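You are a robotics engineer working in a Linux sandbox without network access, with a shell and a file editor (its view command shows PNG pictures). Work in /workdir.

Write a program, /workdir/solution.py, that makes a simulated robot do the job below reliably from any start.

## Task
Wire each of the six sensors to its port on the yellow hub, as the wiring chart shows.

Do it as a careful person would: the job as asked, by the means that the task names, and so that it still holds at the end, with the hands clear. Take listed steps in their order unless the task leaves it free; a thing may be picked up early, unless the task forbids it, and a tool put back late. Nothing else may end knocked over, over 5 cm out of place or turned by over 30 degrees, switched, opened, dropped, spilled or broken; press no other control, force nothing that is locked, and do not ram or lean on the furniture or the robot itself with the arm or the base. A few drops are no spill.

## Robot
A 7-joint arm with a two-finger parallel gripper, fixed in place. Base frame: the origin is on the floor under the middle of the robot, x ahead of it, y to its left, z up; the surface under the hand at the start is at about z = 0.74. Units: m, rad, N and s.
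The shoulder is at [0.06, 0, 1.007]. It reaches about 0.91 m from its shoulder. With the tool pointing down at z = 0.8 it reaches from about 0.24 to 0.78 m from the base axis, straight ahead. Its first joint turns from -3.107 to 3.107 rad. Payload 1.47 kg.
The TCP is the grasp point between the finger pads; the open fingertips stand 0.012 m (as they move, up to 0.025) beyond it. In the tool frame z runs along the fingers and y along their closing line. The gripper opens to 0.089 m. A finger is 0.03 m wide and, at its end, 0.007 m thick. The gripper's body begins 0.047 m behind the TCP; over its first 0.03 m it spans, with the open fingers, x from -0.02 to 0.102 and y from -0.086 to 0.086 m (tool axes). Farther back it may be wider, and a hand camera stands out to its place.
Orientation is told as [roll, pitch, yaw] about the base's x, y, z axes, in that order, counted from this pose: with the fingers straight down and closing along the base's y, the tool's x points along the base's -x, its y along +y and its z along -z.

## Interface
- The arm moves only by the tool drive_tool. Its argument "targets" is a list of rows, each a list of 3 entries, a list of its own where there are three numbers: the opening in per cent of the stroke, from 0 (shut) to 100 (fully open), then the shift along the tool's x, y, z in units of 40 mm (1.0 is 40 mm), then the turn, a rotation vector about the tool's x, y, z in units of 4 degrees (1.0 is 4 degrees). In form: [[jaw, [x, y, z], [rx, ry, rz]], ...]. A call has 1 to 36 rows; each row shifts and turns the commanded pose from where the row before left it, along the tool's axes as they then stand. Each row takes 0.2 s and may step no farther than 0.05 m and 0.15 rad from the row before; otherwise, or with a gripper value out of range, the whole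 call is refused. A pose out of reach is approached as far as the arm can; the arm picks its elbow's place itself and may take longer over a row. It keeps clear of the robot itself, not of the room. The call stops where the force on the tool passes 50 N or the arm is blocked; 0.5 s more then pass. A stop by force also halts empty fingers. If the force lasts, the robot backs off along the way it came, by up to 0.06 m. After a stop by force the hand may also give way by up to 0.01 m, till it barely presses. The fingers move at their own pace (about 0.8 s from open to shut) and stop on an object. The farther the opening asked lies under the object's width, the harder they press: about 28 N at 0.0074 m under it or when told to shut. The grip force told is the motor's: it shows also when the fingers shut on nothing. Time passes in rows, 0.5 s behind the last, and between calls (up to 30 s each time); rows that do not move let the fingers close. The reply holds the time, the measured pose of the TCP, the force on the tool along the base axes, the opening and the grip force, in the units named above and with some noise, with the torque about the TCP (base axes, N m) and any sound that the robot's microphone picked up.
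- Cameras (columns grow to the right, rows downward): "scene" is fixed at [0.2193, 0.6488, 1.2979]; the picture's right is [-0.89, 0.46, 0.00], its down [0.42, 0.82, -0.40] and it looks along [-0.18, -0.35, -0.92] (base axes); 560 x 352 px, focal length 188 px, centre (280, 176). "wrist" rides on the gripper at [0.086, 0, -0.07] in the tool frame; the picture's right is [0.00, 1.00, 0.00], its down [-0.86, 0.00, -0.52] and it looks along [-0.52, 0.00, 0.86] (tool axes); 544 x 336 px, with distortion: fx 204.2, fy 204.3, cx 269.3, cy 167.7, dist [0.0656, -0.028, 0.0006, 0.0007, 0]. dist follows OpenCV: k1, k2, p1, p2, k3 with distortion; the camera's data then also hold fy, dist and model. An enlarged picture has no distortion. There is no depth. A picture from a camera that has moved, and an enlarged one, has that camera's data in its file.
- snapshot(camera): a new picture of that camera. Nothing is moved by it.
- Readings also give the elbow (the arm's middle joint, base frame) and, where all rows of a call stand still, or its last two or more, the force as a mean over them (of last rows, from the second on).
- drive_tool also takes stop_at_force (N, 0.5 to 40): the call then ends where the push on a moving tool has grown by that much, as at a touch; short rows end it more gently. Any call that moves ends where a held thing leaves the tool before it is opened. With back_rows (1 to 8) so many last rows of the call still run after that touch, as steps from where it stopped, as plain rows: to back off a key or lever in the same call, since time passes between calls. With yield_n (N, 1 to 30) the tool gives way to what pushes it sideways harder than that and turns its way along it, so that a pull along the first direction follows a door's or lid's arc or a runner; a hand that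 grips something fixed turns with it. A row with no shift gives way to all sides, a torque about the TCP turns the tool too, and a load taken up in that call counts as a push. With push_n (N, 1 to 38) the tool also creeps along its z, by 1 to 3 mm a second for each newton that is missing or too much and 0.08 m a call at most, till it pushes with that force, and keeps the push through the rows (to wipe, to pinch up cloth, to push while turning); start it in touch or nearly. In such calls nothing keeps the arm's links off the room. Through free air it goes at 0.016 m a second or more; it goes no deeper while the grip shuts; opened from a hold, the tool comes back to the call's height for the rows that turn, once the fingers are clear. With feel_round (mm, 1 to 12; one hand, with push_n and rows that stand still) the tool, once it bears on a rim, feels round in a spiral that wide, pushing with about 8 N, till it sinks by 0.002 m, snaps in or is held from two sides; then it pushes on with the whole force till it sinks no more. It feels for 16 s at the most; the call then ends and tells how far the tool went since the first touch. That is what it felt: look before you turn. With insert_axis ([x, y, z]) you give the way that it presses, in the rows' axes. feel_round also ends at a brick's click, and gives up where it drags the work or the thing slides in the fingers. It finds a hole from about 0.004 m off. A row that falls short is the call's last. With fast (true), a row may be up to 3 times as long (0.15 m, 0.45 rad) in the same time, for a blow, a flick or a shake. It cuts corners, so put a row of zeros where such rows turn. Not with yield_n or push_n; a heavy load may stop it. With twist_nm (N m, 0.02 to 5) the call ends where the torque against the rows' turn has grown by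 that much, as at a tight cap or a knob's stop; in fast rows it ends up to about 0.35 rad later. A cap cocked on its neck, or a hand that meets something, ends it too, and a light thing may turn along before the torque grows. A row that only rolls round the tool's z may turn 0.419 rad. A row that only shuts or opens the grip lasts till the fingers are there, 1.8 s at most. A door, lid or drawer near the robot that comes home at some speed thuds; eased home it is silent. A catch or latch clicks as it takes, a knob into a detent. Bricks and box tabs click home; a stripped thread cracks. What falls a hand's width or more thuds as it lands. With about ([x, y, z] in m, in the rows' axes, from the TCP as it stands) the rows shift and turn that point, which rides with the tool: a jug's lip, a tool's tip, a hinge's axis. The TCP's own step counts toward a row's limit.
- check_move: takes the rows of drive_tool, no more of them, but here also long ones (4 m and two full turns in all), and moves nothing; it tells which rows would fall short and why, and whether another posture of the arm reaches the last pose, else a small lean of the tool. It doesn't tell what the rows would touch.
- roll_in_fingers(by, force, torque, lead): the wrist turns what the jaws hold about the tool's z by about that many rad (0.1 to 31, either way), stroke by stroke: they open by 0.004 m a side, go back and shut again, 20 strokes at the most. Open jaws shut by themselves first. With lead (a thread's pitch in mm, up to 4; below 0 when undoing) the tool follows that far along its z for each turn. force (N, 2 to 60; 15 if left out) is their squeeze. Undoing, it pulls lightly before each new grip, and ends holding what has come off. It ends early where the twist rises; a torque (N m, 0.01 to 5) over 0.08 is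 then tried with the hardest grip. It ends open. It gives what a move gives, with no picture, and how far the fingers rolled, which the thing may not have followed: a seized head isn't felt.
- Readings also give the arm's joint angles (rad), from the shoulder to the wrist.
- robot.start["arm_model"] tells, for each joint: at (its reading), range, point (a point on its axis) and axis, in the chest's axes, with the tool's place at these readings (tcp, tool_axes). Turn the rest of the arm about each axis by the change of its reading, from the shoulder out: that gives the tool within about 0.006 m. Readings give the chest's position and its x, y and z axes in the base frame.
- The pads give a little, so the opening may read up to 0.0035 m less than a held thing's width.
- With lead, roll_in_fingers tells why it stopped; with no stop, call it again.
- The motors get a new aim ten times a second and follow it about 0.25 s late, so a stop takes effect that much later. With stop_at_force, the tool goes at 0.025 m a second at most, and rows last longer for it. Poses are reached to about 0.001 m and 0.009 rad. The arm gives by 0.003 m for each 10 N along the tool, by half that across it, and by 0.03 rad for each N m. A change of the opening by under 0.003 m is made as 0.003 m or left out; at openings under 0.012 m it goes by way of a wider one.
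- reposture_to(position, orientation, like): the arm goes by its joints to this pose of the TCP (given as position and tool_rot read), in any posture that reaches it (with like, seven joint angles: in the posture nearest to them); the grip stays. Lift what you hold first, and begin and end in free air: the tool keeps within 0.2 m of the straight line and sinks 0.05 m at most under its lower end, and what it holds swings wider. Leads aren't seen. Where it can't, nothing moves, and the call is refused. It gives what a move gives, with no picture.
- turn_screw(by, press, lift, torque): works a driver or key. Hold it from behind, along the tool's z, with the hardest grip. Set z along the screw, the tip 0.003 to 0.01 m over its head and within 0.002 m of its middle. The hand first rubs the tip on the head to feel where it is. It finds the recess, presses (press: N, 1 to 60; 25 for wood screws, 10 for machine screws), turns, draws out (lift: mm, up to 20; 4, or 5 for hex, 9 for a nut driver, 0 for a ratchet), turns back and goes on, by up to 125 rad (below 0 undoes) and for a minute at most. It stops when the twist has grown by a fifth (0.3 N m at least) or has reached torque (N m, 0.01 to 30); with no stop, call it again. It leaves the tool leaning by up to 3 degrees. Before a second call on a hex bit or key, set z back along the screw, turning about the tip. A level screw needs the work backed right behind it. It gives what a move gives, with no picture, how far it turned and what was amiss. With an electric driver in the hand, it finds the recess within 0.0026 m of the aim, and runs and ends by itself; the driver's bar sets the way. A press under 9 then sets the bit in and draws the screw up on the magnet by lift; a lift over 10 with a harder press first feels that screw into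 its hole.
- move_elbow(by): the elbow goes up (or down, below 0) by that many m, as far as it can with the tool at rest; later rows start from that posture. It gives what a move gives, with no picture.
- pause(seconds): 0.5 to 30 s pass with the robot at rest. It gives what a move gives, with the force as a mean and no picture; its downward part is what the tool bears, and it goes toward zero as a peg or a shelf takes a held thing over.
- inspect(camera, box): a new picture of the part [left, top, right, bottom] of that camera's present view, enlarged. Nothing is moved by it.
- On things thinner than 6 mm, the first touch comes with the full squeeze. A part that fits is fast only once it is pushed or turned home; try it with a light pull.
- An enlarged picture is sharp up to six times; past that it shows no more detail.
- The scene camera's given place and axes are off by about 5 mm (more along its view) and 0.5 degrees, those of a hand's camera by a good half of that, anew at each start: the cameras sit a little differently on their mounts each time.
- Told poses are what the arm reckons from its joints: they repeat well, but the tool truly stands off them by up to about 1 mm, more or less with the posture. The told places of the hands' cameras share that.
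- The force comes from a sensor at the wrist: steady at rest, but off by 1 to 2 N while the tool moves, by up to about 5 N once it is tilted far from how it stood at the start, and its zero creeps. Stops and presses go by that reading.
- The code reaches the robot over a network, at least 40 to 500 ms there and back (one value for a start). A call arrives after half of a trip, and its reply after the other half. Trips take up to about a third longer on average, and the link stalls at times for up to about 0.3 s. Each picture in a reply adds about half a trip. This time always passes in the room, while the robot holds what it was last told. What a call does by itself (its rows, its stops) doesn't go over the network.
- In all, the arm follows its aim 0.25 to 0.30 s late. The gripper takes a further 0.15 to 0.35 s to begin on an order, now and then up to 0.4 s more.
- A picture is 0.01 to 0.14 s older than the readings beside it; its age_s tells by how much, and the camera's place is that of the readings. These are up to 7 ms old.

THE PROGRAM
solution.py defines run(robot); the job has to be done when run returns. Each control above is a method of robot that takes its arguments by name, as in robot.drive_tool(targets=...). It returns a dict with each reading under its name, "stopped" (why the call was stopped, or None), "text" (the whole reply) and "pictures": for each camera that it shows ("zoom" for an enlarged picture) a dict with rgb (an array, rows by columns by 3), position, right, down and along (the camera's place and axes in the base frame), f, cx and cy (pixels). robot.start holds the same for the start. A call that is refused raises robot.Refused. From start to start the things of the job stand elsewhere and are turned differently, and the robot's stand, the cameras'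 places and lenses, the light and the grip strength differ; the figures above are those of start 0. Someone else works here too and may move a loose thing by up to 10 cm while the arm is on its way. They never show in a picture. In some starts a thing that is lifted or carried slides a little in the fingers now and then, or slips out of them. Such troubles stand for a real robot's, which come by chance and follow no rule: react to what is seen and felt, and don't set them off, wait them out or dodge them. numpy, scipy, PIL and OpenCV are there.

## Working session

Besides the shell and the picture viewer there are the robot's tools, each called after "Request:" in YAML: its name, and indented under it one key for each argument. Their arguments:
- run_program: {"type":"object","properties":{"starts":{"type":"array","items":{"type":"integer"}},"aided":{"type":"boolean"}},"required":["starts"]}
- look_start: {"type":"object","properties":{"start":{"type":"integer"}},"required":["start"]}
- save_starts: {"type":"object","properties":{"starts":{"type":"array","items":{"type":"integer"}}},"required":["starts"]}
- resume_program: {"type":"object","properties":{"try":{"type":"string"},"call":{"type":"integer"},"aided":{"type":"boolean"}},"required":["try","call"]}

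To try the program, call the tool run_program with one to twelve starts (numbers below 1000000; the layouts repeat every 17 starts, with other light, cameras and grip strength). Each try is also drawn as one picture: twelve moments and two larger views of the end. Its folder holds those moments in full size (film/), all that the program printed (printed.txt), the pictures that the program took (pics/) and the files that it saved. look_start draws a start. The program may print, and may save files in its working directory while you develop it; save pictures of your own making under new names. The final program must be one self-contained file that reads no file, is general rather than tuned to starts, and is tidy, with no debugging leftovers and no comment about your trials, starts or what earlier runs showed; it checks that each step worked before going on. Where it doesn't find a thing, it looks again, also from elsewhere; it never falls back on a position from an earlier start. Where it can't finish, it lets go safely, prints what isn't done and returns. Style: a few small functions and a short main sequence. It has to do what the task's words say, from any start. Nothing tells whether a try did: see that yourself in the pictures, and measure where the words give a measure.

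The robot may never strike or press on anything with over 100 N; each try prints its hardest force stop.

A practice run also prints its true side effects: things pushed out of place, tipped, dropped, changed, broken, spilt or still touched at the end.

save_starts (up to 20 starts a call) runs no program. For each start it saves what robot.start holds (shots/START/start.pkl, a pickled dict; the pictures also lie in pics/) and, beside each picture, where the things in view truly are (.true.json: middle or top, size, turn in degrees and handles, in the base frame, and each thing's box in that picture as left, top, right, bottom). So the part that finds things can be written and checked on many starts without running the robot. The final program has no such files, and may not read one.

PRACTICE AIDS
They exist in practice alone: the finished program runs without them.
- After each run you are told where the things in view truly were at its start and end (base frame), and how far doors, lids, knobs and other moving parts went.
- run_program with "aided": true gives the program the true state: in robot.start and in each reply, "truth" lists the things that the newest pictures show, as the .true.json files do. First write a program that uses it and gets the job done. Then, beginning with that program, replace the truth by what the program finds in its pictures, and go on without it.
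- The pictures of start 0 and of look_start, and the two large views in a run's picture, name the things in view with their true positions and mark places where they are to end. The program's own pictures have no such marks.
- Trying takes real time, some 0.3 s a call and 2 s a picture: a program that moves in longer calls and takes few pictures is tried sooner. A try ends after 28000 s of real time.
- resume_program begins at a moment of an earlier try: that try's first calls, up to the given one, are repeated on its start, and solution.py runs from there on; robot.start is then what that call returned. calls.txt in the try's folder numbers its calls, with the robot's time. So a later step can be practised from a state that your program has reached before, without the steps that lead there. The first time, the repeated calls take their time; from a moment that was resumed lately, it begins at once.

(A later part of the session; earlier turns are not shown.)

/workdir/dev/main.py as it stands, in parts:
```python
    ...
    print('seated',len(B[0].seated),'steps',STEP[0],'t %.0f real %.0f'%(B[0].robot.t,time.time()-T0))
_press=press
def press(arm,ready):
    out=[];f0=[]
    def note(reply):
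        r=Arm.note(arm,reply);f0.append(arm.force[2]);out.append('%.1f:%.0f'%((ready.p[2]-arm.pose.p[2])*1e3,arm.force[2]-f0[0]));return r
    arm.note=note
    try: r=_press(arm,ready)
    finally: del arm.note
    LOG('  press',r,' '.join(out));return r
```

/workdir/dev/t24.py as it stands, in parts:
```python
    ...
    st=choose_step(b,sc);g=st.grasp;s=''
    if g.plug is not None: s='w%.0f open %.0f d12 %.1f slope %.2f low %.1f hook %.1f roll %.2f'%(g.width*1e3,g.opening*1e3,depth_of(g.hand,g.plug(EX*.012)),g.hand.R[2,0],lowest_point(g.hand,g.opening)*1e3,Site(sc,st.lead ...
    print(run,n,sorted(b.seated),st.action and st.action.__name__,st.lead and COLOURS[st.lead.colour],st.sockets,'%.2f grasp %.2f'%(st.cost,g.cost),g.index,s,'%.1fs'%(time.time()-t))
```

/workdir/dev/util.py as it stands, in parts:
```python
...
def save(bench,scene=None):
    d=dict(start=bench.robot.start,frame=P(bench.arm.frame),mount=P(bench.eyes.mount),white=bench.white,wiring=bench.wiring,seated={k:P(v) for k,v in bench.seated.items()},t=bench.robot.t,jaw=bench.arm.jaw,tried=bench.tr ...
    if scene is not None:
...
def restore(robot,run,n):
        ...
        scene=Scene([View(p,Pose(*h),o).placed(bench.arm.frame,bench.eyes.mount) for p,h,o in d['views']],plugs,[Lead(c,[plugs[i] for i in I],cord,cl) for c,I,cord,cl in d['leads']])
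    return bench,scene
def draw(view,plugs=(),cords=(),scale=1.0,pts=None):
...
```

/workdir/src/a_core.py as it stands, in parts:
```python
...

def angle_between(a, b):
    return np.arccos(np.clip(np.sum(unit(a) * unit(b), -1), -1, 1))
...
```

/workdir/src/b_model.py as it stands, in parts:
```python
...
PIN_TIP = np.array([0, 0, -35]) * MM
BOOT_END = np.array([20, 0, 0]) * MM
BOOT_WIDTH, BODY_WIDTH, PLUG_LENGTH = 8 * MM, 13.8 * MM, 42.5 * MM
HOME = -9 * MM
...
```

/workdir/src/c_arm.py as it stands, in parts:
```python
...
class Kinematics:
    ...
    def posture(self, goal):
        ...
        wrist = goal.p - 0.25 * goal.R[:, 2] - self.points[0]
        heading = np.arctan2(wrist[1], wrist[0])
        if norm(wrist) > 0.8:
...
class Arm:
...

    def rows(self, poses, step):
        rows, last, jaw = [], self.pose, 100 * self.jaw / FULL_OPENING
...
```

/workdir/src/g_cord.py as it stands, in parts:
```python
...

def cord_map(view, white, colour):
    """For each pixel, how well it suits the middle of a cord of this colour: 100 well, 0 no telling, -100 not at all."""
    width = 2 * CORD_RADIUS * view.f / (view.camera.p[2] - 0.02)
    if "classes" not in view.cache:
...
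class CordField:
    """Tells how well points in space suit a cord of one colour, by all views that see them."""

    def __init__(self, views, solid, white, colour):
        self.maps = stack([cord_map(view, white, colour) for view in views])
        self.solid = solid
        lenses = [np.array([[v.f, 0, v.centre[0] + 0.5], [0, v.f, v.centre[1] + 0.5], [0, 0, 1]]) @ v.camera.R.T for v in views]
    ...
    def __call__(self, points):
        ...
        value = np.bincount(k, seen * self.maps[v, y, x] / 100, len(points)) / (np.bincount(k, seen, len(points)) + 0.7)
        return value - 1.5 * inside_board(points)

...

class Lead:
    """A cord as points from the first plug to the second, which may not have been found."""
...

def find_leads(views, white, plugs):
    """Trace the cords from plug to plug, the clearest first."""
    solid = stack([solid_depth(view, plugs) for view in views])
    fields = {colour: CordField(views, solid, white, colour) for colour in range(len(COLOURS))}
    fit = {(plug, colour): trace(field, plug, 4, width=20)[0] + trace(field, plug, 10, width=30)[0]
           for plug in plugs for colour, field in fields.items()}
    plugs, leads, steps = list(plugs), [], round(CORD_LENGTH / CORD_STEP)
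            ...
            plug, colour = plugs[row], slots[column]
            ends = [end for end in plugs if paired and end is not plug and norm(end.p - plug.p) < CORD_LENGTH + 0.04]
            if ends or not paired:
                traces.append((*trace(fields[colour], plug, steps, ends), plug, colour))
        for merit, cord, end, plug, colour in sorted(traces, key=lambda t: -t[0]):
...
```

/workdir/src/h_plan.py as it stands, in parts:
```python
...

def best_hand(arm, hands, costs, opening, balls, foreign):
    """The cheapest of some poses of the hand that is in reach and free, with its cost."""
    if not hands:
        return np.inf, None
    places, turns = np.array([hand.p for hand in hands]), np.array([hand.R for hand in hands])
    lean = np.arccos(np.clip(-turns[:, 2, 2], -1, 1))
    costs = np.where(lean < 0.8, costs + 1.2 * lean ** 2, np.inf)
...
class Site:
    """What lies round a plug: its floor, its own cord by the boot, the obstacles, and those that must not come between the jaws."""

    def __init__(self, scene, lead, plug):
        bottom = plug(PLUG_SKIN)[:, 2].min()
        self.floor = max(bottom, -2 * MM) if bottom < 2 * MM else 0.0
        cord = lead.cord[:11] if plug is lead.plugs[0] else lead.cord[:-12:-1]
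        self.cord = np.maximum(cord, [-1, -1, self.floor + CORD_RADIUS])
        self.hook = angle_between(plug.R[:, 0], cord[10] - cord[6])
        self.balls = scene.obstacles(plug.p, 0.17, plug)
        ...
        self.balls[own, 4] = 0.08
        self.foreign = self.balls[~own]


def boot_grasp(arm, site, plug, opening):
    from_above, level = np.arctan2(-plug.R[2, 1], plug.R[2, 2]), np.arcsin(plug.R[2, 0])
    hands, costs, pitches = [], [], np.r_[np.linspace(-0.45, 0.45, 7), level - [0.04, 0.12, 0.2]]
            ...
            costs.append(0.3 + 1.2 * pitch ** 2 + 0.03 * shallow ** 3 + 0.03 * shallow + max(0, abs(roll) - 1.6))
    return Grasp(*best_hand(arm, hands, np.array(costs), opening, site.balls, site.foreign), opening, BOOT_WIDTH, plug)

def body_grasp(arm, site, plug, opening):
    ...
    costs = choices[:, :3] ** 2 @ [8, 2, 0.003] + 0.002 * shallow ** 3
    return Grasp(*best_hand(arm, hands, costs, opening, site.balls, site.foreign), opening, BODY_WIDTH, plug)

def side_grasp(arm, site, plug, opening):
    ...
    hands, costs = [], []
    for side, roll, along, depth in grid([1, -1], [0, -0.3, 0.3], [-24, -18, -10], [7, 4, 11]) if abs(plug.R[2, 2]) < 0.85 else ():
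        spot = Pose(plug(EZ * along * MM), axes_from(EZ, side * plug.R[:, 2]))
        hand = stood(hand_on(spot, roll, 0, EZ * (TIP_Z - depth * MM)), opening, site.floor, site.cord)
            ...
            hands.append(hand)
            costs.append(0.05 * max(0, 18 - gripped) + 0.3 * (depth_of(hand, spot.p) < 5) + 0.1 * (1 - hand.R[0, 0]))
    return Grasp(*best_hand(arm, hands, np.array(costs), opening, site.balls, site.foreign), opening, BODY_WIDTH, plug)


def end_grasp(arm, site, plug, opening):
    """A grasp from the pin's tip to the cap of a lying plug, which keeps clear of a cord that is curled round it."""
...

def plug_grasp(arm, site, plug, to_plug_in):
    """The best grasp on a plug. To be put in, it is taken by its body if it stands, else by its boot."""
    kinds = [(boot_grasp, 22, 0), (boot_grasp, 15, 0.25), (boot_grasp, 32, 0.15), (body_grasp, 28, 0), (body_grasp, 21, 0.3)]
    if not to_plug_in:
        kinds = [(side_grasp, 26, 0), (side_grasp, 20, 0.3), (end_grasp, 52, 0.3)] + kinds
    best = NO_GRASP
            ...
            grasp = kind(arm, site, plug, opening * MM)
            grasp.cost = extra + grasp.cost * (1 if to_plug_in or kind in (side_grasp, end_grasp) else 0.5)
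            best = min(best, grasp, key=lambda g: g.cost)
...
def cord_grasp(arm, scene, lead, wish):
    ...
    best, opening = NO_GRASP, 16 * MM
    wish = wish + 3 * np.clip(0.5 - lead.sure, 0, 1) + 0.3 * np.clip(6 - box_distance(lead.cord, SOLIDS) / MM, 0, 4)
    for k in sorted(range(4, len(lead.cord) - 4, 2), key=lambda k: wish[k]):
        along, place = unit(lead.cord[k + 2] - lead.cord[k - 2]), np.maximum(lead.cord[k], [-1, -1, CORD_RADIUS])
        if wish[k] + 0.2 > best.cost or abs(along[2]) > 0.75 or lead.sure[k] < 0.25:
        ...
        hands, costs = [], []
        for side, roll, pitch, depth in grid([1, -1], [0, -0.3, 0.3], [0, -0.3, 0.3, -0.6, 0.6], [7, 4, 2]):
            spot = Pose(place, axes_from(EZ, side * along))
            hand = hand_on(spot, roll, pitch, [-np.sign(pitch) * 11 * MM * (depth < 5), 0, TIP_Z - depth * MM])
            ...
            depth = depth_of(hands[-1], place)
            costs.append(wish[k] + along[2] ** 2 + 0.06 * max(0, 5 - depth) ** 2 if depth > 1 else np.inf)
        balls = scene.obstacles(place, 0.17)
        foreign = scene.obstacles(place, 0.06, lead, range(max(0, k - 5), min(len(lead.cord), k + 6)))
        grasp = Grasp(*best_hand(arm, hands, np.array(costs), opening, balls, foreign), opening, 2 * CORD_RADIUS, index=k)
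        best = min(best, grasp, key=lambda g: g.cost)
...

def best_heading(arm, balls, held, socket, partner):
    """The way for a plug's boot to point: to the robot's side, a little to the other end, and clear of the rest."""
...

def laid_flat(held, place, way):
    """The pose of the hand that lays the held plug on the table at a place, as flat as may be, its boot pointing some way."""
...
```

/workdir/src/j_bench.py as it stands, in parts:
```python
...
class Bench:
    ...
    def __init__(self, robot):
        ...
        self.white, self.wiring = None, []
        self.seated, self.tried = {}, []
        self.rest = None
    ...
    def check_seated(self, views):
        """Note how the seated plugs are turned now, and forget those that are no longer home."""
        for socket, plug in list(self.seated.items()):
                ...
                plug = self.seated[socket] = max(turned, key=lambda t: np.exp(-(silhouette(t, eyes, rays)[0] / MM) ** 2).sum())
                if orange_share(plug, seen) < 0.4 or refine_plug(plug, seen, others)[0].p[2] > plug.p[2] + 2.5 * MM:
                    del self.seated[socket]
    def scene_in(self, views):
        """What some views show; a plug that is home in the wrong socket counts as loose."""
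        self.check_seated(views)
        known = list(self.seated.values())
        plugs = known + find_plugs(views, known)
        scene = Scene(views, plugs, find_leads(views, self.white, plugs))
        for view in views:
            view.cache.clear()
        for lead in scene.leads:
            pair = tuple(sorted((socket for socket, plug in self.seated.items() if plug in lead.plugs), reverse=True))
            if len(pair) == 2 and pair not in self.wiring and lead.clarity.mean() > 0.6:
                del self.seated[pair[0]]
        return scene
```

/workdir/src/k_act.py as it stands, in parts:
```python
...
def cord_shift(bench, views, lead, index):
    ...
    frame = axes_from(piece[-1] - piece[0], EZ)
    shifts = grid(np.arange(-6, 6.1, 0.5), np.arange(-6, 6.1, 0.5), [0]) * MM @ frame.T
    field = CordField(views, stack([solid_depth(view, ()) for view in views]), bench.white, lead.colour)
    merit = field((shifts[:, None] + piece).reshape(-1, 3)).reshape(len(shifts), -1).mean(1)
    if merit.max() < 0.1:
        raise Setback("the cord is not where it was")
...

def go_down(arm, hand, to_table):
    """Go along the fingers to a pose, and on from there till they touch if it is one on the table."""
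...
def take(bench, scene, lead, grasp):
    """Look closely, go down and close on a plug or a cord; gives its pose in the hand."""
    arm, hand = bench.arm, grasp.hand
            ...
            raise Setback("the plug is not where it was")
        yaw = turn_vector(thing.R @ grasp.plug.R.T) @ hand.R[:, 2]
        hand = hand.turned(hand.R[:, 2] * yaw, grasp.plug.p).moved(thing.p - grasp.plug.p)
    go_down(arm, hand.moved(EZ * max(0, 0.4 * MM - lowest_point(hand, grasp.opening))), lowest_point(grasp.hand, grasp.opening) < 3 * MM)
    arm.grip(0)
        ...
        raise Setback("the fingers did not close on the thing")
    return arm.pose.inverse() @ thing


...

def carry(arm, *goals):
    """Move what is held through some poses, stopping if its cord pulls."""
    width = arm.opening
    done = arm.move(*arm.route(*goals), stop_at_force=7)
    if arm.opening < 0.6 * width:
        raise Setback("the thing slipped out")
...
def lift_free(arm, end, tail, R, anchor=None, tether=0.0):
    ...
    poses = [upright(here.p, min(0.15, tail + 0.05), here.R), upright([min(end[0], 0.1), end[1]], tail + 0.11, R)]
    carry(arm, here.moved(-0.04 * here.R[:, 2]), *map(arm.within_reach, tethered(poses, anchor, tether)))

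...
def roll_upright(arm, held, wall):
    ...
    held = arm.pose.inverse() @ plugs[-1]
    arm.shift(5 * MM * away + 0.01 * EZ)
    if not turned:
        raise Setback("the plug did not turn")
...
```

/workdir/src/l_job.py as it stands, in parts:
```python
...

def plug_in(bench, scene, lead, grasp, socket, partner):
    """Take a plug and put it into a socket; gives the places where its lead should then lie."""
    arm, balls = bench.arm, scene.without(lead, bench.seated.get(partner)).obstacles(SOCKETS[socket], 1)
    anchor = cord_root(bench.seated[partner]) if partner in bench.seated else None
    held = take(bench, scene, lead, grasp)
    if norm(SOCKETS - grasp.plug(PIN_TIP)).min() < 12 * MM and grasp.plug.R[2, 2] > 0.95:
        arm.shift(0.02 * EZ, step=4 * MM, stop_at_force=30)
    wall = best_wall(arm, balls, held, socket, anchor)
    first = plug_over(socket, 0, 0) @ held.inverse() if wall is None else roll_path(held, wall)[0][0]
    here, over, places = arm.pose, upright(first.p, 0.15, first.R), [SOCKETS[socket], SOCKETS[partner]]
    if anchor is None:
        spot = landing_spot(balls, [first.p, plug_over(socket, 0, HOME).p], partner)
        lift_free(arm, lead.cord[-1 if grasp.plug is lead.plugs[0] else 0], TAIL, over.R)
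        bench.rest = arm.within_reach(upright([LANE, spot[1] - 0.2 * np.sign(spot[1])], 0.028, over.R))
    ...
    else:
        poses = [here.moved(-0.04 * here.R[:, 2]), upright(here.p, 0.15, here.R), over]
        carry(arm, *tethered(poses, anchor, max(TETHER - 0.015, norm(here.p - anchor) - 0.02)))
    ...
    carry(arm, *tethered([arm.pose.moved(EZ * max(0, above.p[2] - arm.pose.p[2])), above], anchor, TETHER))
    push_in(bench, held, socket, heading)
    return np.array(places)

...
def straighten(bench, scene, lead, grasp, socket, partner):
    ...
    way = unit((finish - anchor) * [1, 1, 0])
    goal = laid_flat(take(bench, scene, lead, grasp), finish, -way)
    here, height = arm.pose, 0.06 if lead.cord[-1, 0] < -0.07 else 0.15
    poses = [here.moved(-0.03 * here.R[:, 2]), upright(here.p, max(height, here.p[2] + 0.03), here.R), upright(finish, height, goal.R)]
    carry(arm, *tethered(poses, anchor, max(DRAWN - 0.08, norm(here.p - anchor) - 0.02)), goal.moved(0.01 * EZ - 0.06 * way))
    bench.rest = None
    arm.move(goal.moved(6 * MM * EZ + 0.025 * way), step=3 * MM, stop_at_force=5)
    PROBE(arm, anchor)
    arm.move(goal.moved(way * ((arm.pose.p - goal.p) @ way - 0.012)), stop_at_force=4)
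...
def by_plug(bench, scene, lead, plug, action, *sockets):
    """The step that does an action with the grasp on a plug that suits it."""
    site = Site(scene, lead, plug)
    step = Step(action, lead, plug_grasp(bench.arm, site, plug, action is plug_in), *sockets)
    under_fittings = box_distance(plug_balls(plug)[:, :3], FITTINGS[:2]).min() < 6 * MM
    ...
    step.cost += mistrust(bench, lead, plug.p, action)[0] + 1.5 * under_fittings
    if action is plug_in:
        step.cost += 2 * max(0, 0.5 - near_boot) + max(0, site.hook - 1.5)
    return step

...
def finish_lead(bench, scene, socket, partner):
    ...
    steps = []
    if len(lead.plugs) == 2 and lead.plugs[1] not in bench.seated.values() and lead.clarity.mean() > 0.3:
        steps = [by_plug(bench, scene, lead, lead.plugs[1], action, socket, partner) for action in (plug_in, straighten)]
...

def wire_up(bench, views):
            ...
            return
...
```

```bash
cd /workdir && cat > dev/t35.py <<'EOF'
exec(open('/workdir/dev/load.py').read());exec(open('/workdir/dev/util.py').read())
import glob
zs=[]
for f in sorted(glob.glob('runs/027_*/st*.pkl'))[::2]+['runs/027_start17/st0396.pkl','runs/027_start17/st1108.pkl','runs/027_start20/st1274.pkl','runs/027_start20/st1367.pkl','runs/027_start20/st0350.pkl','runs/027_start18/st1108.pkl']:
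    run,n=f.split('/')[1],int(f[-8:-4]);b,sc=restore(None,run,n)
    for s,plug in b.seated.items():
        seen,others=views_of(sc.views,plug.p),[o for o in b.seated.values() if o is not plug]
        if len(seen)>=2:
            z=(refine_plug(plug,seen,others)[0].p[2]-plug.p[2])*1e3;zs.append(z)
            if abs(z)>1.1: print(run,n,s,'%.1f'%z,len(seen))
    for p in sc.plugs:
        if p not in b.seated.values() and norm(SOCKETS-p(PIN_TIP)).min()<.015: print('  loose',run,n,norm(SOCKETS-p(PIN_TIP)).argmin(),'%.1f'%((p.p[2]-.072)*1e3),p.R[:,2].round(2))
print(len(zs),np.mean(zs),np.std(zs))
EOF
python3 dev/t35.py
```

```text
027_start17 304 2 -1.2 2
027_start17 478 2 -1.3 2
027_start17 1196 0 1.5 3
027_start17 1304 2 -1.2 2
027_start17 1304 0 1.5 3
027_start17 1441 0 1.4 3
027_start18 222 3 -1.2 2
027_start18 445 1 1.7 2
027_start18 583 1 1.7 2
027_start18 716 1 2.3 2
027_start18 841 3 -1.3 2
027_start18 841 1 1.8 2
027_start18 974 3 -1.7 2
027_start18 974 1 2.2 2
027_start18 1108 3 -1.5 2
  loose 027_start18 1108 1 2.2 [-0.04  0.06  1.  ]
027_start18 1233 3 -1.3 2
  loose 027_start18 1233 1 2.4 [-0.02  0.05  1.  ]
027_start18 1365 3 -1.6 2
  loose 027_start18 1365 1 2.1 [-0.03  0.06  1.  ]
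027_start19 1246 1 1.7 2
027_start19 1380 1 1.9 2
027_start20 604 2 1.3 2
027_start20 1039 2 1.4 2
027_start20 1039 7 1.3 2
027_start20 1039 1 1.5 2
027_start20 1195 2 1.4 2
027_start20 1195 1 2.3 2
027_start20 1367 2 1.7 2
  loose 027_start20 1367 1 6.1 [ 0.01 -0.02  1.  ]
027_start20 1503 2 1.7 2
027_start21 1219 10 -1.1 2
027_start21 1219 4 2.1 2
027_start21 1327 4 1.8 2
027_start22 662 2 -1.4 2
027_start22 662 4 -1.1 2
027_start22 928 10 -1.3 2
027_start22 928 11 -1.2 2
027_start17 396 7 1.2 2
  loose 027_start17 396 1 3.1 [ 0.13 -0.01  0.99]
027_start17 1108 0 1.6 3
027_start20 1274 2 1.9 2
  loose 027_start20 1274 1 2.4 [-0.    0.03  1.  ]
027_start20 1367 2 1.7 2
  loose 027_start20 1367 1 6.1 [ 0.01 -0.02  1.  ]
027_start18 1108 3 -1.5 2
  loose 027_start18 1108 1 2.2 [-0.04  0.06  1.  ]
288 0.09272849010434099 0.774303259806504
```

```bash
cd /workdir && cat > /tmp/e.py <<'EOF'
exec(open('/workdir/dev/sub.py').read())
s=open('src/h_plan.py').read()
i,j=s.index('def end_grasp'),s.index('def plug_grasp');s=s[:i]+s[j:]
open('src/h_plan.py','w').write(s)
sub('src/b_model.py','BOOT_WIDTH, BODY_WIDTH, PLUG_LENGTH = 8 * MM, 13.8 * MM, 42.5 * MM','BOOT_WIDTH, BODY_WIDTH = 8 * MM, 13.8 * MM','BOOT_END =','CAP = np.array([0, 0, 7.5]) * MM\nBOOT_END =')
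sub('src/a_core.py','def angle_between','''def bearing(v):
    return np.arctan2(v[..., 1], v[..., 0])


def angle_between''')
sub('src/c_arm.py','''    def rows(self, poses, step):''','''    def bearing_of(self, places):
        return bearing(places - self.frame.local(self.model.points[0]))

    def free_turn(self, angle, place):
        """As much of a turn about the vertical as the last joint allows on the way to a place."""
        roll = self.joints[6] + wrap(self.bearing_of(place) - self.bearing_of(self.pose.p))
        return np.clip(angle, roll - 2.8, roll + 2.8)

    def rows(self, poses, step):''','heading = np.arctan2(wrist[1], wrist[0])','heading = bearing(wrist)')
sub('src/h_plan.py',
'''def best_hand(arm, hands, costs, opening, balls, foreign):
    """The cheapest of some poses of the hand that is in reach and free, with its cost."""
    if not hands:
        return np.inf, None
    places, turns = np.array([hand.p for hand in hands]), np.array([hand.R for hand in hands])
''','''def best_hand(arm, hands, costs, opening, balls, foreign, sweep):
    """The cheapest of some poses of the hand that is in reach and free, with its cost.

    With a sweep, which is how far the hand is to turn afterwards, it may take hold either way round."""
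    if not hands:
        return np.inf, None
    if sweep is not None:
        hands = hands + [Pose(hand.p, hand.R * [-1, -1, 1]) for hand in hands]
    places, turns = np.array([hand.p for hand in hands]), np.array([hand.R for hand in hands])
    if sweep is not None:
        rolls = wrap(arm.bearing_of(places) - bearing(turns[:, :, 0]))
        costs = np.tile(costs, 2) + 0.03 * np.abs(rolls) + np.clip(np.abs(rolls - sweep) - 2.6, 0, 1.5)
''',
'''    """What lies round a plug: its floor, its own cord by the boot, the obstacles, and those that must not come between the jaws."""

    def __init__(self, scene, lead, plug):
''','''    """What lies round a plug: its floor, its own cord by the boot, the obstacles, and those that must not come between the jaws.

    The sweep is None for a plug that is to be put in; one that is only to be moved may have its cord pressed flat."""

    def __init__(self, scene, lead, plug, sweep):
''',
'''        self.cord = np.maximum(cord, [-1, -1, self.floor + CORD_RADIUS])
''','''        low = self.floor + CORD_RADIUS
        self.sweep, self.cord = sweep, np.clip(cord, [-1, -1, low], [1, 1, 1 if sweep is None else low])
''',
'''        self.foreign = self.balls[~own]
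''','''        self.foreign = self.balls[~own]

    def best_hand(self, arm, hands, costs, opening):
        return best_hand(arm, hands, np.array(costs), opening, self.balls, self.foreign, self.sweep)
''',
'Grasp(*best_hand(arm, hands, np.array(costs), opening, site.balls, site.foreign), opening, BOOT_WIDTH, plug)','Grasp(*site.best_hand(arm, hands, costs, opening), opening, BOOT_WIDTH, plug)',
'Grasp(*best_hand(arm, hands, costs, opening, site.balls, site.foreign), opening, BODY_WIDTH, plug)','Grasp(*site.best_hand(arm, hands, costs, opening), opening, BODY_WIDTH, plug)',
'Grasp(*best_hand(arm, hands, np.array(costs), opening, site.balls, site.foreign), opening, BODY_WIDTH, plug)','Grasp(*site.best_hand(arm, hands, costs, opening), opening, BODY_WIDTH, plug)',
'''    for side, roll, along, depth in grid([1, -1], [0, -0.3, 0.3], [-24, -18, -10], [7, 4, 11]) if abs(plug.R[2, 2]) < 0.85 else ():
        spot = Pose(plug(EZ * along * MM), axes_from(EZ, side * plug.R[:, 2]))''','''    for roll, along, depth in grid([0, -0.3, 0.3], [-24, -18, -10], [7, 4, 11]) if abs(plug.R[2, 2]) < 0.85 else ():
        spot = Pose(plug(EZ * along * MM), axes_from(EZ, plug.R[:, 2]))''',
'''            costs.append(0.05 * max(0, 18 - gripped) + 0.3 * (depth_of(hand, spot.p) < 5) + 0.1 * (1 - hand.R[0, 0]))''',
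'''            crossed = (np.abs(hand.local(site.cord)[:, :2]) < [PAD_HALF + 3 * MM, 7 * MM]).all(1).any()
            costs.append(0.05 * max(0, 18 - gripped) + 0.3 * (depth_of(hand, spot.p) < 5) + 2 * crossed)''',
'def plug_grasp(arm, site, plug, to_plug_in):','def plug_grasp(arm, site, plug):',
'''    if not to_plug_in:
        kinds = [(side_grasp, 26, 0), (side_grasp, 20, 0.3), (end_grasp, 52, 0.3)] + kinds''','''    if site.sweep is not None:
        kinds = [(side_grasp, 26, 0), (side_grasp, 20, 0.3)] + kinds''',
'(1 if to_plug_in or kind in (side_grasp, end_grasp) else 0.5)','(1 if site.sweep is None or kind is side_grasp else 0.5)',
'''        for side, roll, pitch, depth in grid([1, -1], [0, -0.3, 0.3], [0, -0.3, 0.3, -0.6, 0.6], [7, 4, 2]):
            spot = Pose(place, axes_from(EZ, side * along))''','''        for roll, pitch, depth in grid([0, -0.3, 0.3], [0, -0.3, 0.3, -0.6, 0.6], [7, 4, 2] + [14] * int(place[2] > 0.07)):
            spot = Pose(place, axes_from(EZ, along))''',
'''0.06 * max(0, 5 - depth) ** 2 if depth > 1 else np.inf)''','''0.06 * max(0, 5 - depth) ** 2 - 0.01 * depth if depth > 1 else np.inf)''',
'best_hand(arm, hands, np.array(costs), opening, balls, foreign), opening, 2','best_hand(arm, hands, np.array(costs), opening, balls, foreign, 0), opening, 2',
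'''np.clip(6 - box_distance(lead.cord, SOLIDS) / MM, 0, 4)
''','''np.clip(6 - box_distance(lead.cord, SOLIDS) / MM, 0, 4)
    wish = wish + 8 * np.maximum(lead.cord[:, 2] - 0.08, 0)
''',
'''def laid_flat(held''','''def unwinding(lead, *ways):
    """How far a lead's second plug has to turn, the way round that opens its cord, to point its boot along that and then some ways."""
    plug = lead.plugs[1]
    bearings = np.unwrap(bearing(np.vstack([plug.R[:, 0], lead.cord[::-1] - plug.p, *ways])))
    return bearings[-1] - bearings[0]


def laid_flat(held''',
'''def best_heading(''','''def stands_in(plug, socket):
    x, y, z = plug(PIN_TIP) - SOCKETS[socket]
    return np.hypot(x, y) < 4 * MM and z < -2 * MM and plug.R[2, 2] > 0.96


def best_heading(''')
sub('src/g_cord.py',
'def cord_map(view, white, colour):','def cord_map(view, white, colour, level):',
'''-100 not at all."""
    width = 2 * CORD_RADIUS * view.f / (view.camera.p[2] - 0.02)''','''-100 not at all."""
    width = 2 * CORD_RADIUS * view.f / (view.camera.p[2] - level)''',
'''by all views that see them."""

    def __init__(self, views, solid, white, colour):
        self.maps = stack([cord_map(view, white, colour) for view in views])
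        self.solid = solid''','''by all views that see them; it lies at about a level."""

    def __init__(self, views, solid, white, colour, level=0.02):
        self.maps = stack([cord_map(view, white, colour, level) for view in views])
        self.solid, self.ceiling = solid, level + 0.12''',
'return value - 1.5 * inside_board(points)','return value - 1.5 * inside_board(points) - 10 * np.maximum(points[:, 2] - self.ceiling, 0)',
'''class Lead:''','''def boot_fit(field, plug):
    """How well the cord at a plug's boot suits a field's colour, up to 2."""
    return trace(field, plug, 4, width=20)[0] + trace(field, plug, 10, width=30)[0]


class Lead:''',
'''def find_leads(views, white, plugs):
    """Trace the cords from plug to plug, the clearest first."""''','''def find_leads(views, white, plugs, known):
    """Trace the cords from plug to plug, the clearest first; of some plugs the cord's colour is known."""''',
'''    fit = {(plug, colour): trace(field, plug, 4, width=20)[0] + trace(field, plug, 10, width=30)[0]
''','''    fit = {(plug, colour): 9 * (known[plug] == colour) if plug in known else boot_fit(field, plug)
''',
'''            ends = [end for end in plugs if paired and end is not plug and norm(end.p - plug.p) < CORD_LENGTH + 0.04]
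            if ends or not paired:
''','''            sure = {end for end in known if known[end] == colour}
            ends = [end for end in plugs if paired and end is not plug and norm(end.p - plug.p) < CORD_LENGTH + 0.04
                    and {plug, end} & set(known) == sure]
            if ends or (not paired and {plug} & set(known) == sure):
''')
sub('src/j_bench.py',
'self.seated, self.tried = {}, []','self.seated, self.colours, self.tried = {}, {}, []',
'forget those that are no longer home','forget those that have come out',
'plug.p[2] + 2.5 * MM','plug.p[2] + 5 * MM',
'''        """What some views show; a plug that is home in the wrong socket counts as loose."""
        self.check_seated(views)
        known = list(self.seated.values())
        plugs = known + find_plugs(views, known)
        scene = Scene(views, plugs, find_leads(views, self.white, plugs))
''','''        self.check_seated(views)
        known = {plug: self.colours[socket] for socket, plug in self.seated.items()}
        plugs = list(known) + find_plugs(views, list(known))
        scene = Scene(views, plugs, find_leads(views, self.white, plugs, known))
''','''        for lead in scene.leads:
            pair = tuple(sorted((socket for socket, plug in self.seated.items() if plug in lead.plugs), reverse=True))
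            if len(pair) == 2 and pair not in self.wiring and lead.clarity.mean() > 0.6:
                del self.seated[pair[0]]
''','')
s=open('src/k_act.py').read()
s=s[:s.index('def press(arm')]+'''def press(arm, ready, most):
    """Press straight down from a pose, harder and harder, and ease off again; gives whether it clicked and how far it went."""
    arm.move(ready)
    idle, depths, clicked = arm.force[2], [0.0], False
    while not clicked and arm.force[2] - idle < most and len(depths) < 12 and depths[-1] < 0.015:
        arm.move(ready.moved(-EZ * (depths[-1] + 5 * MM)), step=2.5 * MM)
        depths.append(ready.p[2] - arm.pose.p[2])
        clicked = "snap" in arm.reply["text"]
        if arm.force[2] - idle > 10 and depths[-1] < min(6 * MM, depths[-2] + 0.8 * MM):
            break
    arm.shift(EZ * max(0, arm.force[2] - idle) * 0.5 * MM)
    return clicked, depths[-1]


def push_home(arm, socket):
    """Press with the shut fingers on the cap of a plug that stands in a socket; True if it is then home."""
    ready = Pose(plug_over(socket, 0, HOME)(CAP) + (TIP_Z + 12 * MM) * EZ, turn(EZ * np.pi) @ DOWN)
    arm.travel(ready.moved(0.06 * EZ), CLEAR)
    arm.grip(0)
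    if arm.opening > 1.5 * MM or not arm.move(ready, stop_at_force=6):
        raise Setback("the fingers met something")
    clicked, depth = press(arm, ready, 28)
    arm.move(ready.moved(0.06 * EZ))
    return clicked or abs(depth - 12 * MM) < 1.8 * MM


def push_in(bench, held, socket, heading):
    """Push the held plug into a socket and let go; True if it is home."""
    arm = bench.arm
    for _ in range(3):
        held = line_up(bench, held, socket, heading)
        ready = plug_over(socket, heading, 3 * MM) @ held.inverse()
        clicked, depth = press(arm, ready, 21)
        if clicked or (depth > 6 * MM and stands_in(arm.pose @ measure_held(bench, held), socket)):
            let_go(bench)
            return clicked or push_home(arm, socket)
        carry(arm, ready.moved(0.01 * EZ))
    raise Setback("the plug did not find the socket")
'''
open('src/k_act.py','w').write(s)
sub('src/k_act.py',
'''    shifts = grid(np.arange(-6, 6.1, 0.5), np.arange(-6, 6.1, 0.5), [0]) * MM @ frame.T
    field = CordField(views, stack([solid_depth(view, ()) for view in views]), bench.white, lead.colour)
    merit = field((shifts[:, None] + piece).reshape(-1, 3)).reshape(len(shifts), -1).mean(1)
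''','''    steps = np.linspace(-1, 1, 31) * np.interp(piece[:, 2].mean(), [0.03, 0.12], [6 * MM, 18 * MM])
    shifts = grid(steps, steps, [0]) @ frame.T
    field = CordField(views, stack([solid_depth(view, ()) for view in views]), bench.white, lead.colour, piece[:, 2].mean())
    merit = field((shifts[:, None] + piece).reshape(-1, 3)).reshape(len(shifts), -1).mean(1)
''',
'''def go_down(''','''def colour_fits(bench, views, plug):
    """How well each colour suits the cord at a plug's boot."""
    solid = stack([solid_depth(view, [plug]) for view in views])
    return [boot_fit(CordField(views, solid, bench.white, colour, plug.p[2]), plug) for colour in range(len(COLOURS))]


def go_down(''',
'''        yaw = turn_vector''','''        fits = colour_fits(bench, views, thing)
        if max(fits) > max(1.0, fits[lead.colour] + 0.6):
            raise Setback("the plug is on another lead")
        yaw = turn_vector''',
'lowest_point(grasp.hand, grasp.opening) < 3 * MM','lowest_point(grasp.hand, grasp.opening) < 4 * MM',
'''    return arm.pose.inverse() @ thing
''','''    held = arm.pose.inverse() @ thing
    if grasp.plug is not None:
        arm.shift(0.02 * EZ, step=4 * MM, stop_at_force=25)
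    return held
''',
'"""Look closely, go down and close on a plug or a cord; gives its pose in the hand."""','"""Look closely, go down and close on a cord, or on a plug and draw that free; gives its pose in the hand."""',
'''def carry(arm, *goals):
    """Move what is held through some poses, stopping if its cord pulls."""
    width = arm.opening
    done = arm.move(*arm.route(*goals), stop_at_force=7)
''','''def carry(arm, *goals, insist=False):
    """Move what is held through some poses, stopping if its cord pulls; to insist is to try for the last pose once more."""
    width = arm.opening
    done = arm.move(*arm.route(*goals), stop_at_force=7) or (insist and arm.move(*arm.route(goals[-1]), stop_at_force=7))
''',
'''    carry(arm, here.moved(-0.04 * here.R[:, 2]), *map(arm.within_reach, tethered(poses, anchor, tether)))''',
'''    carry(arm, here.moved(-0.03 * here.R[:, 2]), *map(arm.within_reach, tethered(poses, anchor, tether)), insist=anchor is None)''',
'''    arm.shift(5 * MM * away + 0.01 * EZ)
    if not turned:''','''    arm.shift(5 * MM * away + 0.01 * EZ)
    if not turned or arm.opening < BOOT_WIDTH - 1.5 * MM:''')
sub('src/l_job.py',
'''def plug_in(bench, scene, lead, grasp, socket, partner):
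    """Take a plug and put it into a socket; gives the places where its lead should then lie."""
''','''def seat(bench, lead, socket, home):
    if not home:
        raise Setback("the plug did not click in")
    bench.seated[socket], bench.colours[socket] = plug_over(socket, 0, HOME), lead.colour


def plug_in(bench, scene, lead, grasp, socket, partner):
    """Take a plug and put it into a socket; gives the places where its lead should then lie."""
    if stands_in(grasp.plug, socket):
        return seat(bench, lead, socket, push_home(bench.arm, socket))
''',
'''    if norm(SOCKETS - grasp.plug(PIN_TIP)).min() < 12 * MM and grasp.plug.R[2, 2] > 0.95:
        arm.shift(0.02 * EZ, step=4 * MM, stop_at_force=30)
''','',
'here.moved(-0.04 * here.R[:, 2]), upright(here.p, 0.15','here.moved(-0.03 * here.R[:, 2]), upright(here.p, 0.15',
'    push_in(bench, held, socket, heading)\n','    seat(bench, lead, socket, push_in(bench, held, socket, heading))\n',
'''    goal = laid_flat(take(bench, scene, lead, grasp), finish, -way)
    here, height = arm.pose, 0.06 if lead.cord[-1, 0] < -0.07 else 0.15
    poses = [here.moved(-0.03 * here.R[:, 2]), upright(here.p, max(height, here.p[2] + 0.03), here.R), upright(finish, height, goal.R)]
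    carry(arm, *tethered(poses, anchor, max(DRAWN - 0.08, norm(here.p - anchor) - 0.02)), goal.moved(0.01 * EZ - 0.06 * way))
    bench.rest = None
    arm.move(goal.moved(6 * MM * EZ + 0.025 * way), step=3 * MM, stop_at_force=5)
''','''    held = take(bench, scene, lead, grasp)
    goal = laid_flat(held, finish, turn(EZ * arm.free_turn(unwinding(lead, -way), finish)) @ grasp.plug.R[:, 0])
    here, height = arm.pose, max(arm.pose.p[2] + 0.02, 0.06 if lead.cord[-1, 0] < -0.07 else 0.15)
    poses = [here.moved(-0.02 * here.R[:, 2]), upright(here.p, height, here.R), upright(here.p, height, goal.R)]
    carry(arm, *tethered(poses, anchor, max(0.24, norm(here.p - anchor) - 0.02)))
    bench.rest = goal.moved(-0.1 * way)
    carry(arm, upright(bench.rest.p, height, goal.R), bench.rest.moved(0.012 * EZ))
    arm.move(goal.moved(6 * MM * EZ + 0.025 * way), step=3 * MM, stop_at_force=4)
''',
'''    site = Site(scene, lead, plug)
    step = Step(action, lead, plug_grasp(bench.arm, site, plug, action is plug_in), *sockets)''','''    site = Site(scene, lead, plug, None if action is plug_in else unwinding(lead) if action is straighten else 0.0)
    step = Step(action, lead, plug_grasp(bench.arm, site, plug), *sockets)''',
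'''    if action is plug_in:
        step.cost += 2 * max(0, 0.5 - near_boot) + max(0, site.hook - 1.5)
''','''    step.cost += 3 * max(0, 0.4 - near_boot) + 1.5 * max(0, site.hook - 1.5) * (action is plug_in)
''',
''' and lead.plugs[1] not in bench.seated.values() and lead.clarity.mean() > 0.3:''',':',
'''        if len(bench.seated) == len(SOCKETS):
            return
        try:
            interest = next_step(bench, scene)
''','''        if len(bench.seated) == len(SOCKETS) and not unchecked:
            return
        try:
            if len(bench.seated) < len(SOCKETS):
                unchecked = sorted(range(len(SOCKETS)), key=lambda socket: SOCKETS[socket, 1])
                interest = next_step(bench, scene)
            else:
                interest = check_home(bench, unchecked)
''',
'''def wire_up(bench, views):
    """Step by step, till a look at the whole bench shows all plugs home."""
''','''def check_home(bench, sockets):
    """Press on the plugs in some sockets, striking each off the list, and forget those that are not home."""
    while sockets:
        socket = sockets.pop()
        if not push_home(bench.arm, socket):
            del bench.seated[socket]


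def wire_up(bench, views):
    """Step by step, till touch and a last look show all plugs home."""
    unchecked = []
''')
sub('dev/util.py',"tried=bench.tried)","tried=bench.tried,colours=bench.colours)",
"    return bench,scene","    bench.colours=d.get('colours') or {k:next((l.colour for l in scene.leads if v in l.plugs),0) for k,v in bench.seated.items()}\n    return bench,scene")
s=open('dev/main.py').read();s=s[:s.index('_press=press')]+'''_press=press
def press(arm,ready,most):
    out=[];f0=[]
    def note(reply):
        r=Arm.note(arm,reply);f0.append(arm.force);f=arm.frame.R.T@(arm.force-f0[0]);d=(arm.pose.p-ready.p)*1e3
        out.append('%.1f:%.0f'%(-d[2],f[2])+('(%.0f,%.0f|%.1f,%.1f)'%(*f[:2],*d[:2]) if 2<len(f0)<5 else ''))
        if len(f0)==1 and norm(d)>2: out.append('OFF %s joints %s'%(d.round(1),arm.joints.round(2)))
        return r
    arm.note=note
    try: r=_press(arm,ready,most)
    finally: del arm.note
    LOG('  press' if most<25 else '  cap',r[0],' '.join(out));return r
wrapf('colour_fits',None,lambda r,*a:LOG('  colours',np.round(r,1)))
'''
open('dev/main.py','w').write(s)
sub('dev/t24.py','Site(sc,st.lead,g.plug)','Site(sc,st.lead,g.plug,None)')
EOF
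python3 /tmp/e.py && python3 dev/t24.py 026_start9,87 026_start9,293 026_start1,405 026_start2,97 027_start18,380 027_start18,445 027_start20,961 027_start20,1039 027_start20,1117 027_start21,1047 027_start17,396 027_start19,1005
```

```text
026_start9 87 [3] straighten black (7, 3) 2.09 grasp 0.59 None w8 open 22 d12 5.1 slope 0.20 low -1.2 hook 2.7 roll 1.65 0.6s
026_start9 293 [3] straighten black (7, 3) 2.08 grasp 0.58 None w8 open 22 d12 5.1 slope 0.20 low -0.7 hook 2.7 roll 1.52 0.5s
026_start1 405 [4] straighten red (11, 4) 1.90 grasp 0.40 None w8 open 22 d12 5.3 slope -0.12 low -0.1 hook 2.2 roll 1.60 0.4s
026_start2 97 [3] straighten yellow (7, 3) 1.70 grasp 0.20 None w8 open 22 d12 7.9 slope -0.04 low -0.9 hook 2.5 roll 1.67 0.2s
027_start18 380 [1, 3] straighten purple (6, 1) 2.00 grasp 0.50 None w8 open 22 d12 5.0 slope 0.12 low -0.9 hook 2.4 roll 1.72 0.6s
027_start18 445 [1, 3] straighten purple (6, 1) 2.18 grasp 0.43 None w8 open 22 d12 5.0 slope 0.12 low -0.5 hook 2.5 roll 1.55 0.7s
027_start20 961 [1, 2, 3, 4, 7, 10, 11] straighten white (6, 1) 2.52 grasp 1.02 None w8 open 15 d12 4.4 slope 0.17 low 0.9 hook 2.7 roll 1.57 0.7s
027_start20 1039 [1, 2, 3, 4, 7, 10, 11] straighten white (6, 1) 2.52 grasp 0.77 None w8 open 22 d12 3.8 slope 0.03 low -1.2 hook 2.7 roll 1.30 0.5s
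027_start20 1117 [1, 2, 3, 4, 7, 10, 11] straighten white (6, 1) 3.23 grasp 1.23 None w8 open 15 d12 3.3 slope 0.04 low -0.2 hook 2.8 roll 1.49 0.6s
027_start21 1047 [1, 2, 3, 4, 6, 7, 10] straighten black (11, 4) 2.08 grasp 0.58 None w8 open 22 d12 4.6 slope -0.29 low 0.4 hook 2.6 roll 1.60 0.7s
027_start17 396 [2, 3, 7, 10] plug_in purple (1, 6) -1.16 grasp 0.21 None w14 open 28 d12 12.0 slope -0.12 low 61.6 hook 0.9 roll 0.00 0.2s
027_start19 1005 [1, 2, 3, 7, 10] straighten red (6, 1) 1.58 grasp 0.08 None w14 open 26 d12 10.1 slope -0.00 low 0.0 hook 1.9 roll 1.29 0.3s
```

```bash
cd /workdir && sed -n '669,682p' runs/027_start22/calls.txt; cat > dev/x1.py <<'EOF'
def run(robot):
    bench,scene=restore(robot,'027_start22',662);arm=bench.arm
    print(arm.pose.p,arm.opening)
    scene_shot(bench,'a',np.array([-.2,.15,0]),2)
    wrist_shot(bench,'w',np.array([-.2,.1,0]))
    arm.jaw=0
    if 1:
        arm.grip(arm.opening+.01);scene_shot(bench,'b',np.array([-.2,.15,0]),2)
        arm.shift(.06*EZ);scene_shot(bench,'c',np.array([-.2,.15,0]),2)
EOF
dev/build.sh dev/util.py dev/x1.py
```

```text
669 1095.4 s drive_tool
670 1096.8 s drive_tool
671 1116.3 s drive_tool
672 1116.4 s inspect
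673 1132.4 s drive_tool
674 1140.2 s drive_tool
675 1146.5 s drive_tool
676 1147.5 s drive_tool
677 1148.8 s drive_tool
678 1149.8 s drive_tool
679 1156.8 s drive_tool
680 1157.8 s move_elbow
681 1157.9 s inspect
682 1158.0 s inspect
2156 solution.py
```

Request:
resume_program:
  try: "027_start22"
  call: 676

```text
start 22: the program ran to its end; ended at 1151 s after 6 calls; force stops 0; side effects: black sensor lead a on the floor; black sensor lead b on the floor; picture: runs/028_start22/film.png
truly, at the start (base frame, m): yellow sensor lead middle [0.692, 0.275, 0.765]; orange sensor plug middle [0.759, 0.289, 0.746], turned 14.0 degrees; orange sensor plug middle [0.611, 0.284, 0.747], turned -168.0 degrees; white sensor lead middle [0.798, 0.102, 0.764]; orange sensor plug middle [0.755, 0.101, 0.747], turned 16.0 degrees; orange sensor plug middle [0.74, 0.037, 0.746], turned 104.0 degrees; black sensor lead middle [0.615, 0.02, 0.778]; orange sensor plug middle [0.639, -0.077, 0.762], turned 155.0 degrees; orange sensor plug middle [0.644, 0.183, 0.752], turned -125.0 degrees; green sensor lead middle [0.767, -0.101, 0.754]; orange sensor plug middle [0.681, -0.073, 0.765], turned -90.0 degrees; orange sensor plug middle [0.681, -0.127, 0.765], turned -90.0 degrees; red sensor lead middle [0.649, -0.138, 0.755]; orange sensor plug middle [0.642, -0.236, 0.757], turned 179.0 degrees; orange sensor plug middle [0.64, 0.006, 0.749], turned 18.0 degrees; purple sensor lead middle [0.645, -0.329, 0.772]
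truly, at the end (base frame, m): yellow sensor lead middle [0.565, -0.143, 0.792]; orange sensor plug middle [0.594, -0.033, 0.798], turned 100.0 degrees; orange sensor plug middle [0.594, -0.262, 0.798], turned 59.0 degrees; white sensor lead middle [0.798, 0.102, 0.764]; orange sensor plug middle [0.755, 0.101, 0.747], turned 16.0 degrees; orange sensor plug middle [0.74, 0.037, 0.746], turned 104.0 degrees; black sensor lead middle [0.128, 0.297, 0.031]; orange sensor plug middle [0.053, 0.346, 0.006], turned -77.0 degrees; green sensor lead middle [0.767, -0.101, 0.754]; orange sensor plug middle [0.682, -0.073, 0.765], turned -90.0 degrees; orange sensor plug middle [0.681, -0.127, 0.765], turned -90.0 degrees; red sensor lead middle [0.65, -0.138, 0.755]; orange sensor plug middle [0.646, -0.237, 0.756], turned -179.0 degrees; orange sensor plug middle [0.642, 0.009, 0.749], turned 20.0 degrees; purple sensor lead middle [0.529, -0.208, 0.799]; orange sensor plug middle [0.594, -0.108, 0.798], turned 109.0 degrees
[-0.1421  0.3452  0.033 ] 0.0137
```

View /workdir/runs/028_start22/sheet.png

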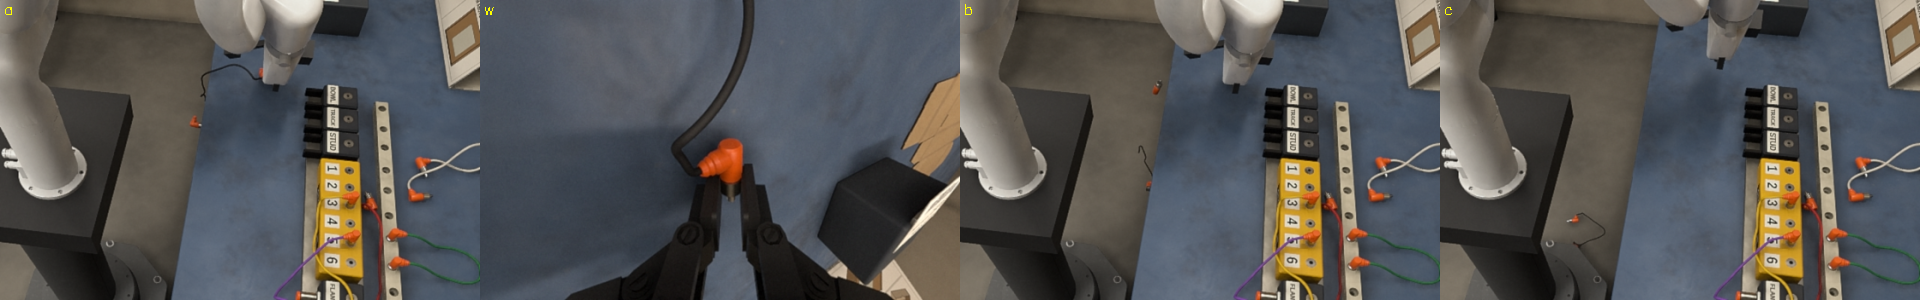

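```bash
cd /workdir && cat > dev/t36.py <<'EOF'
exec(open('/workdir/dev/load.py').read());exec(open('/workdir/dev/util.py').read())
import glob
for f in sorted(glob.glob('shots/*/start.pkl'),key=lambda f:int(f.split('/')[1]))[:17]:
    st=pickle.load(open(f,'rb'));arm=Arm(type('R',(),dict(start=st)));arm.frame=find_board(View(st['pictures']['scene']))[0]
    base=arm.frame.local(arm.model.points[0]);s=''
    for z,lean in ((.03,0),(.03,.3),(.47,0),(.47,.4)):
        s+=' |'
        for y in (-.3,-.15,0,.15,.3):
            xs=[x for x in np.arange(-.1,.3,.01) if arm.reaches(Pose([x,y,z],join_tilt(-EY*lean,np.pi)))]
            s+=' %3d'%(max(xs)*100 if xs else -99)
    print('%2s'%f.split('/')[1],(base*1e3).round(),s)
EOF
python3 dev/t36.py
```

```text
 0 [-558.  -29.  267.]  |  10  14  15  13   7 |  17  21  22  20  14 | -10  -4  -2  -5 -99 |   3   9  10   7   0
 1 [-551.   -0.  267.]  |   9  14  16  14   9 |  16  21  22  21  16 | -99  -4  -2  -4 -99 |   2   9  11   9   2
 2 [-481.  -98.  267.]  |  20  22  22  18  11 |  27  28  28  25  18 |   0   4   3  -1 -99 |  14  17  17  12   1
 3 [-563.   72.  267.]  |   4  11  14  14  11 |  11  18  21  21  18 | -99  -8  -3  -3  -8 |  -3   5   9   9   5
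 4 [-612.   18.  267.]  |   2   7   9   8   4 |   9  14  16  15  11 | -99 -10  -8  -9 -99 |  -4   2   4   3  -2
 5 [-541.   45.  267.]  |   8  14  16  16  12 |  15  21  23  23  19 | -99  -4  -1  -2  -7 |   0   8  11  11   6
 6 [-504.   42.  267.]  |  12  18  20  19  15 |  19  25  27  26  22 |  -9  -1   2   1  -4 |   4  12  15  14   9
 7 [-540.  -11.  267.]  |  11  15  17  15  10 |  18  22  24  22  17 |  -9  -2  -1  -3 -10 |   4  10  12   9   2
 8 [-496. -134.  267.]  |  19  21  20  15   7 |  26  28  27  22  14 |   0   3   1  -4 -99 |  14  16  15   9  -3
 9 [-501.  -55.  267.]  |  16  20  20  18  11 |  23  27  27  24  18 |  -3   1   2  -1 -10 |  10  15  15  12   3
10 [-493.    2.  267.]  |  15  20  21  20  15 |  22  27  28  27  22 |  -5   1   3   1  -5 |   8  14  16  14   8
11 [-504.    5.  267.]  |  13  19  20  19  14 |  20  25  27  26  21 |  -6   0   2   0  -6 |   6  13  15  13   7
12 [-502. -117.  267.]  |  18  20  19  15   7 |  25  27  26  22  14 |   0   2   1  -4 -99 |  12  15  14   9  -2
13 [-508.   98.  267.]  |   8  15  19  20  17 |  15  22  26  27  24 | -99  -3   1   1  -1 |   0   9  14  15  11
14 [-579.   26.  267.]  |   5  11  13  12   7 |  12  17  20  19  14 | -99  -7  -5  -6 -99 |  -2   5   8   6   1
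15 [-502.  137.  267.]  |   6  15  19  20  19 |  13  21  26  27  26 | -99  -5   0   2   0 |  -4   8  14  16  13
16 [-490. -105.  267.]  |  19  22  21  17   9 |  26  28  28  24  16 |   0   3   2  -2 -99 |  13  17  16  11   0
```

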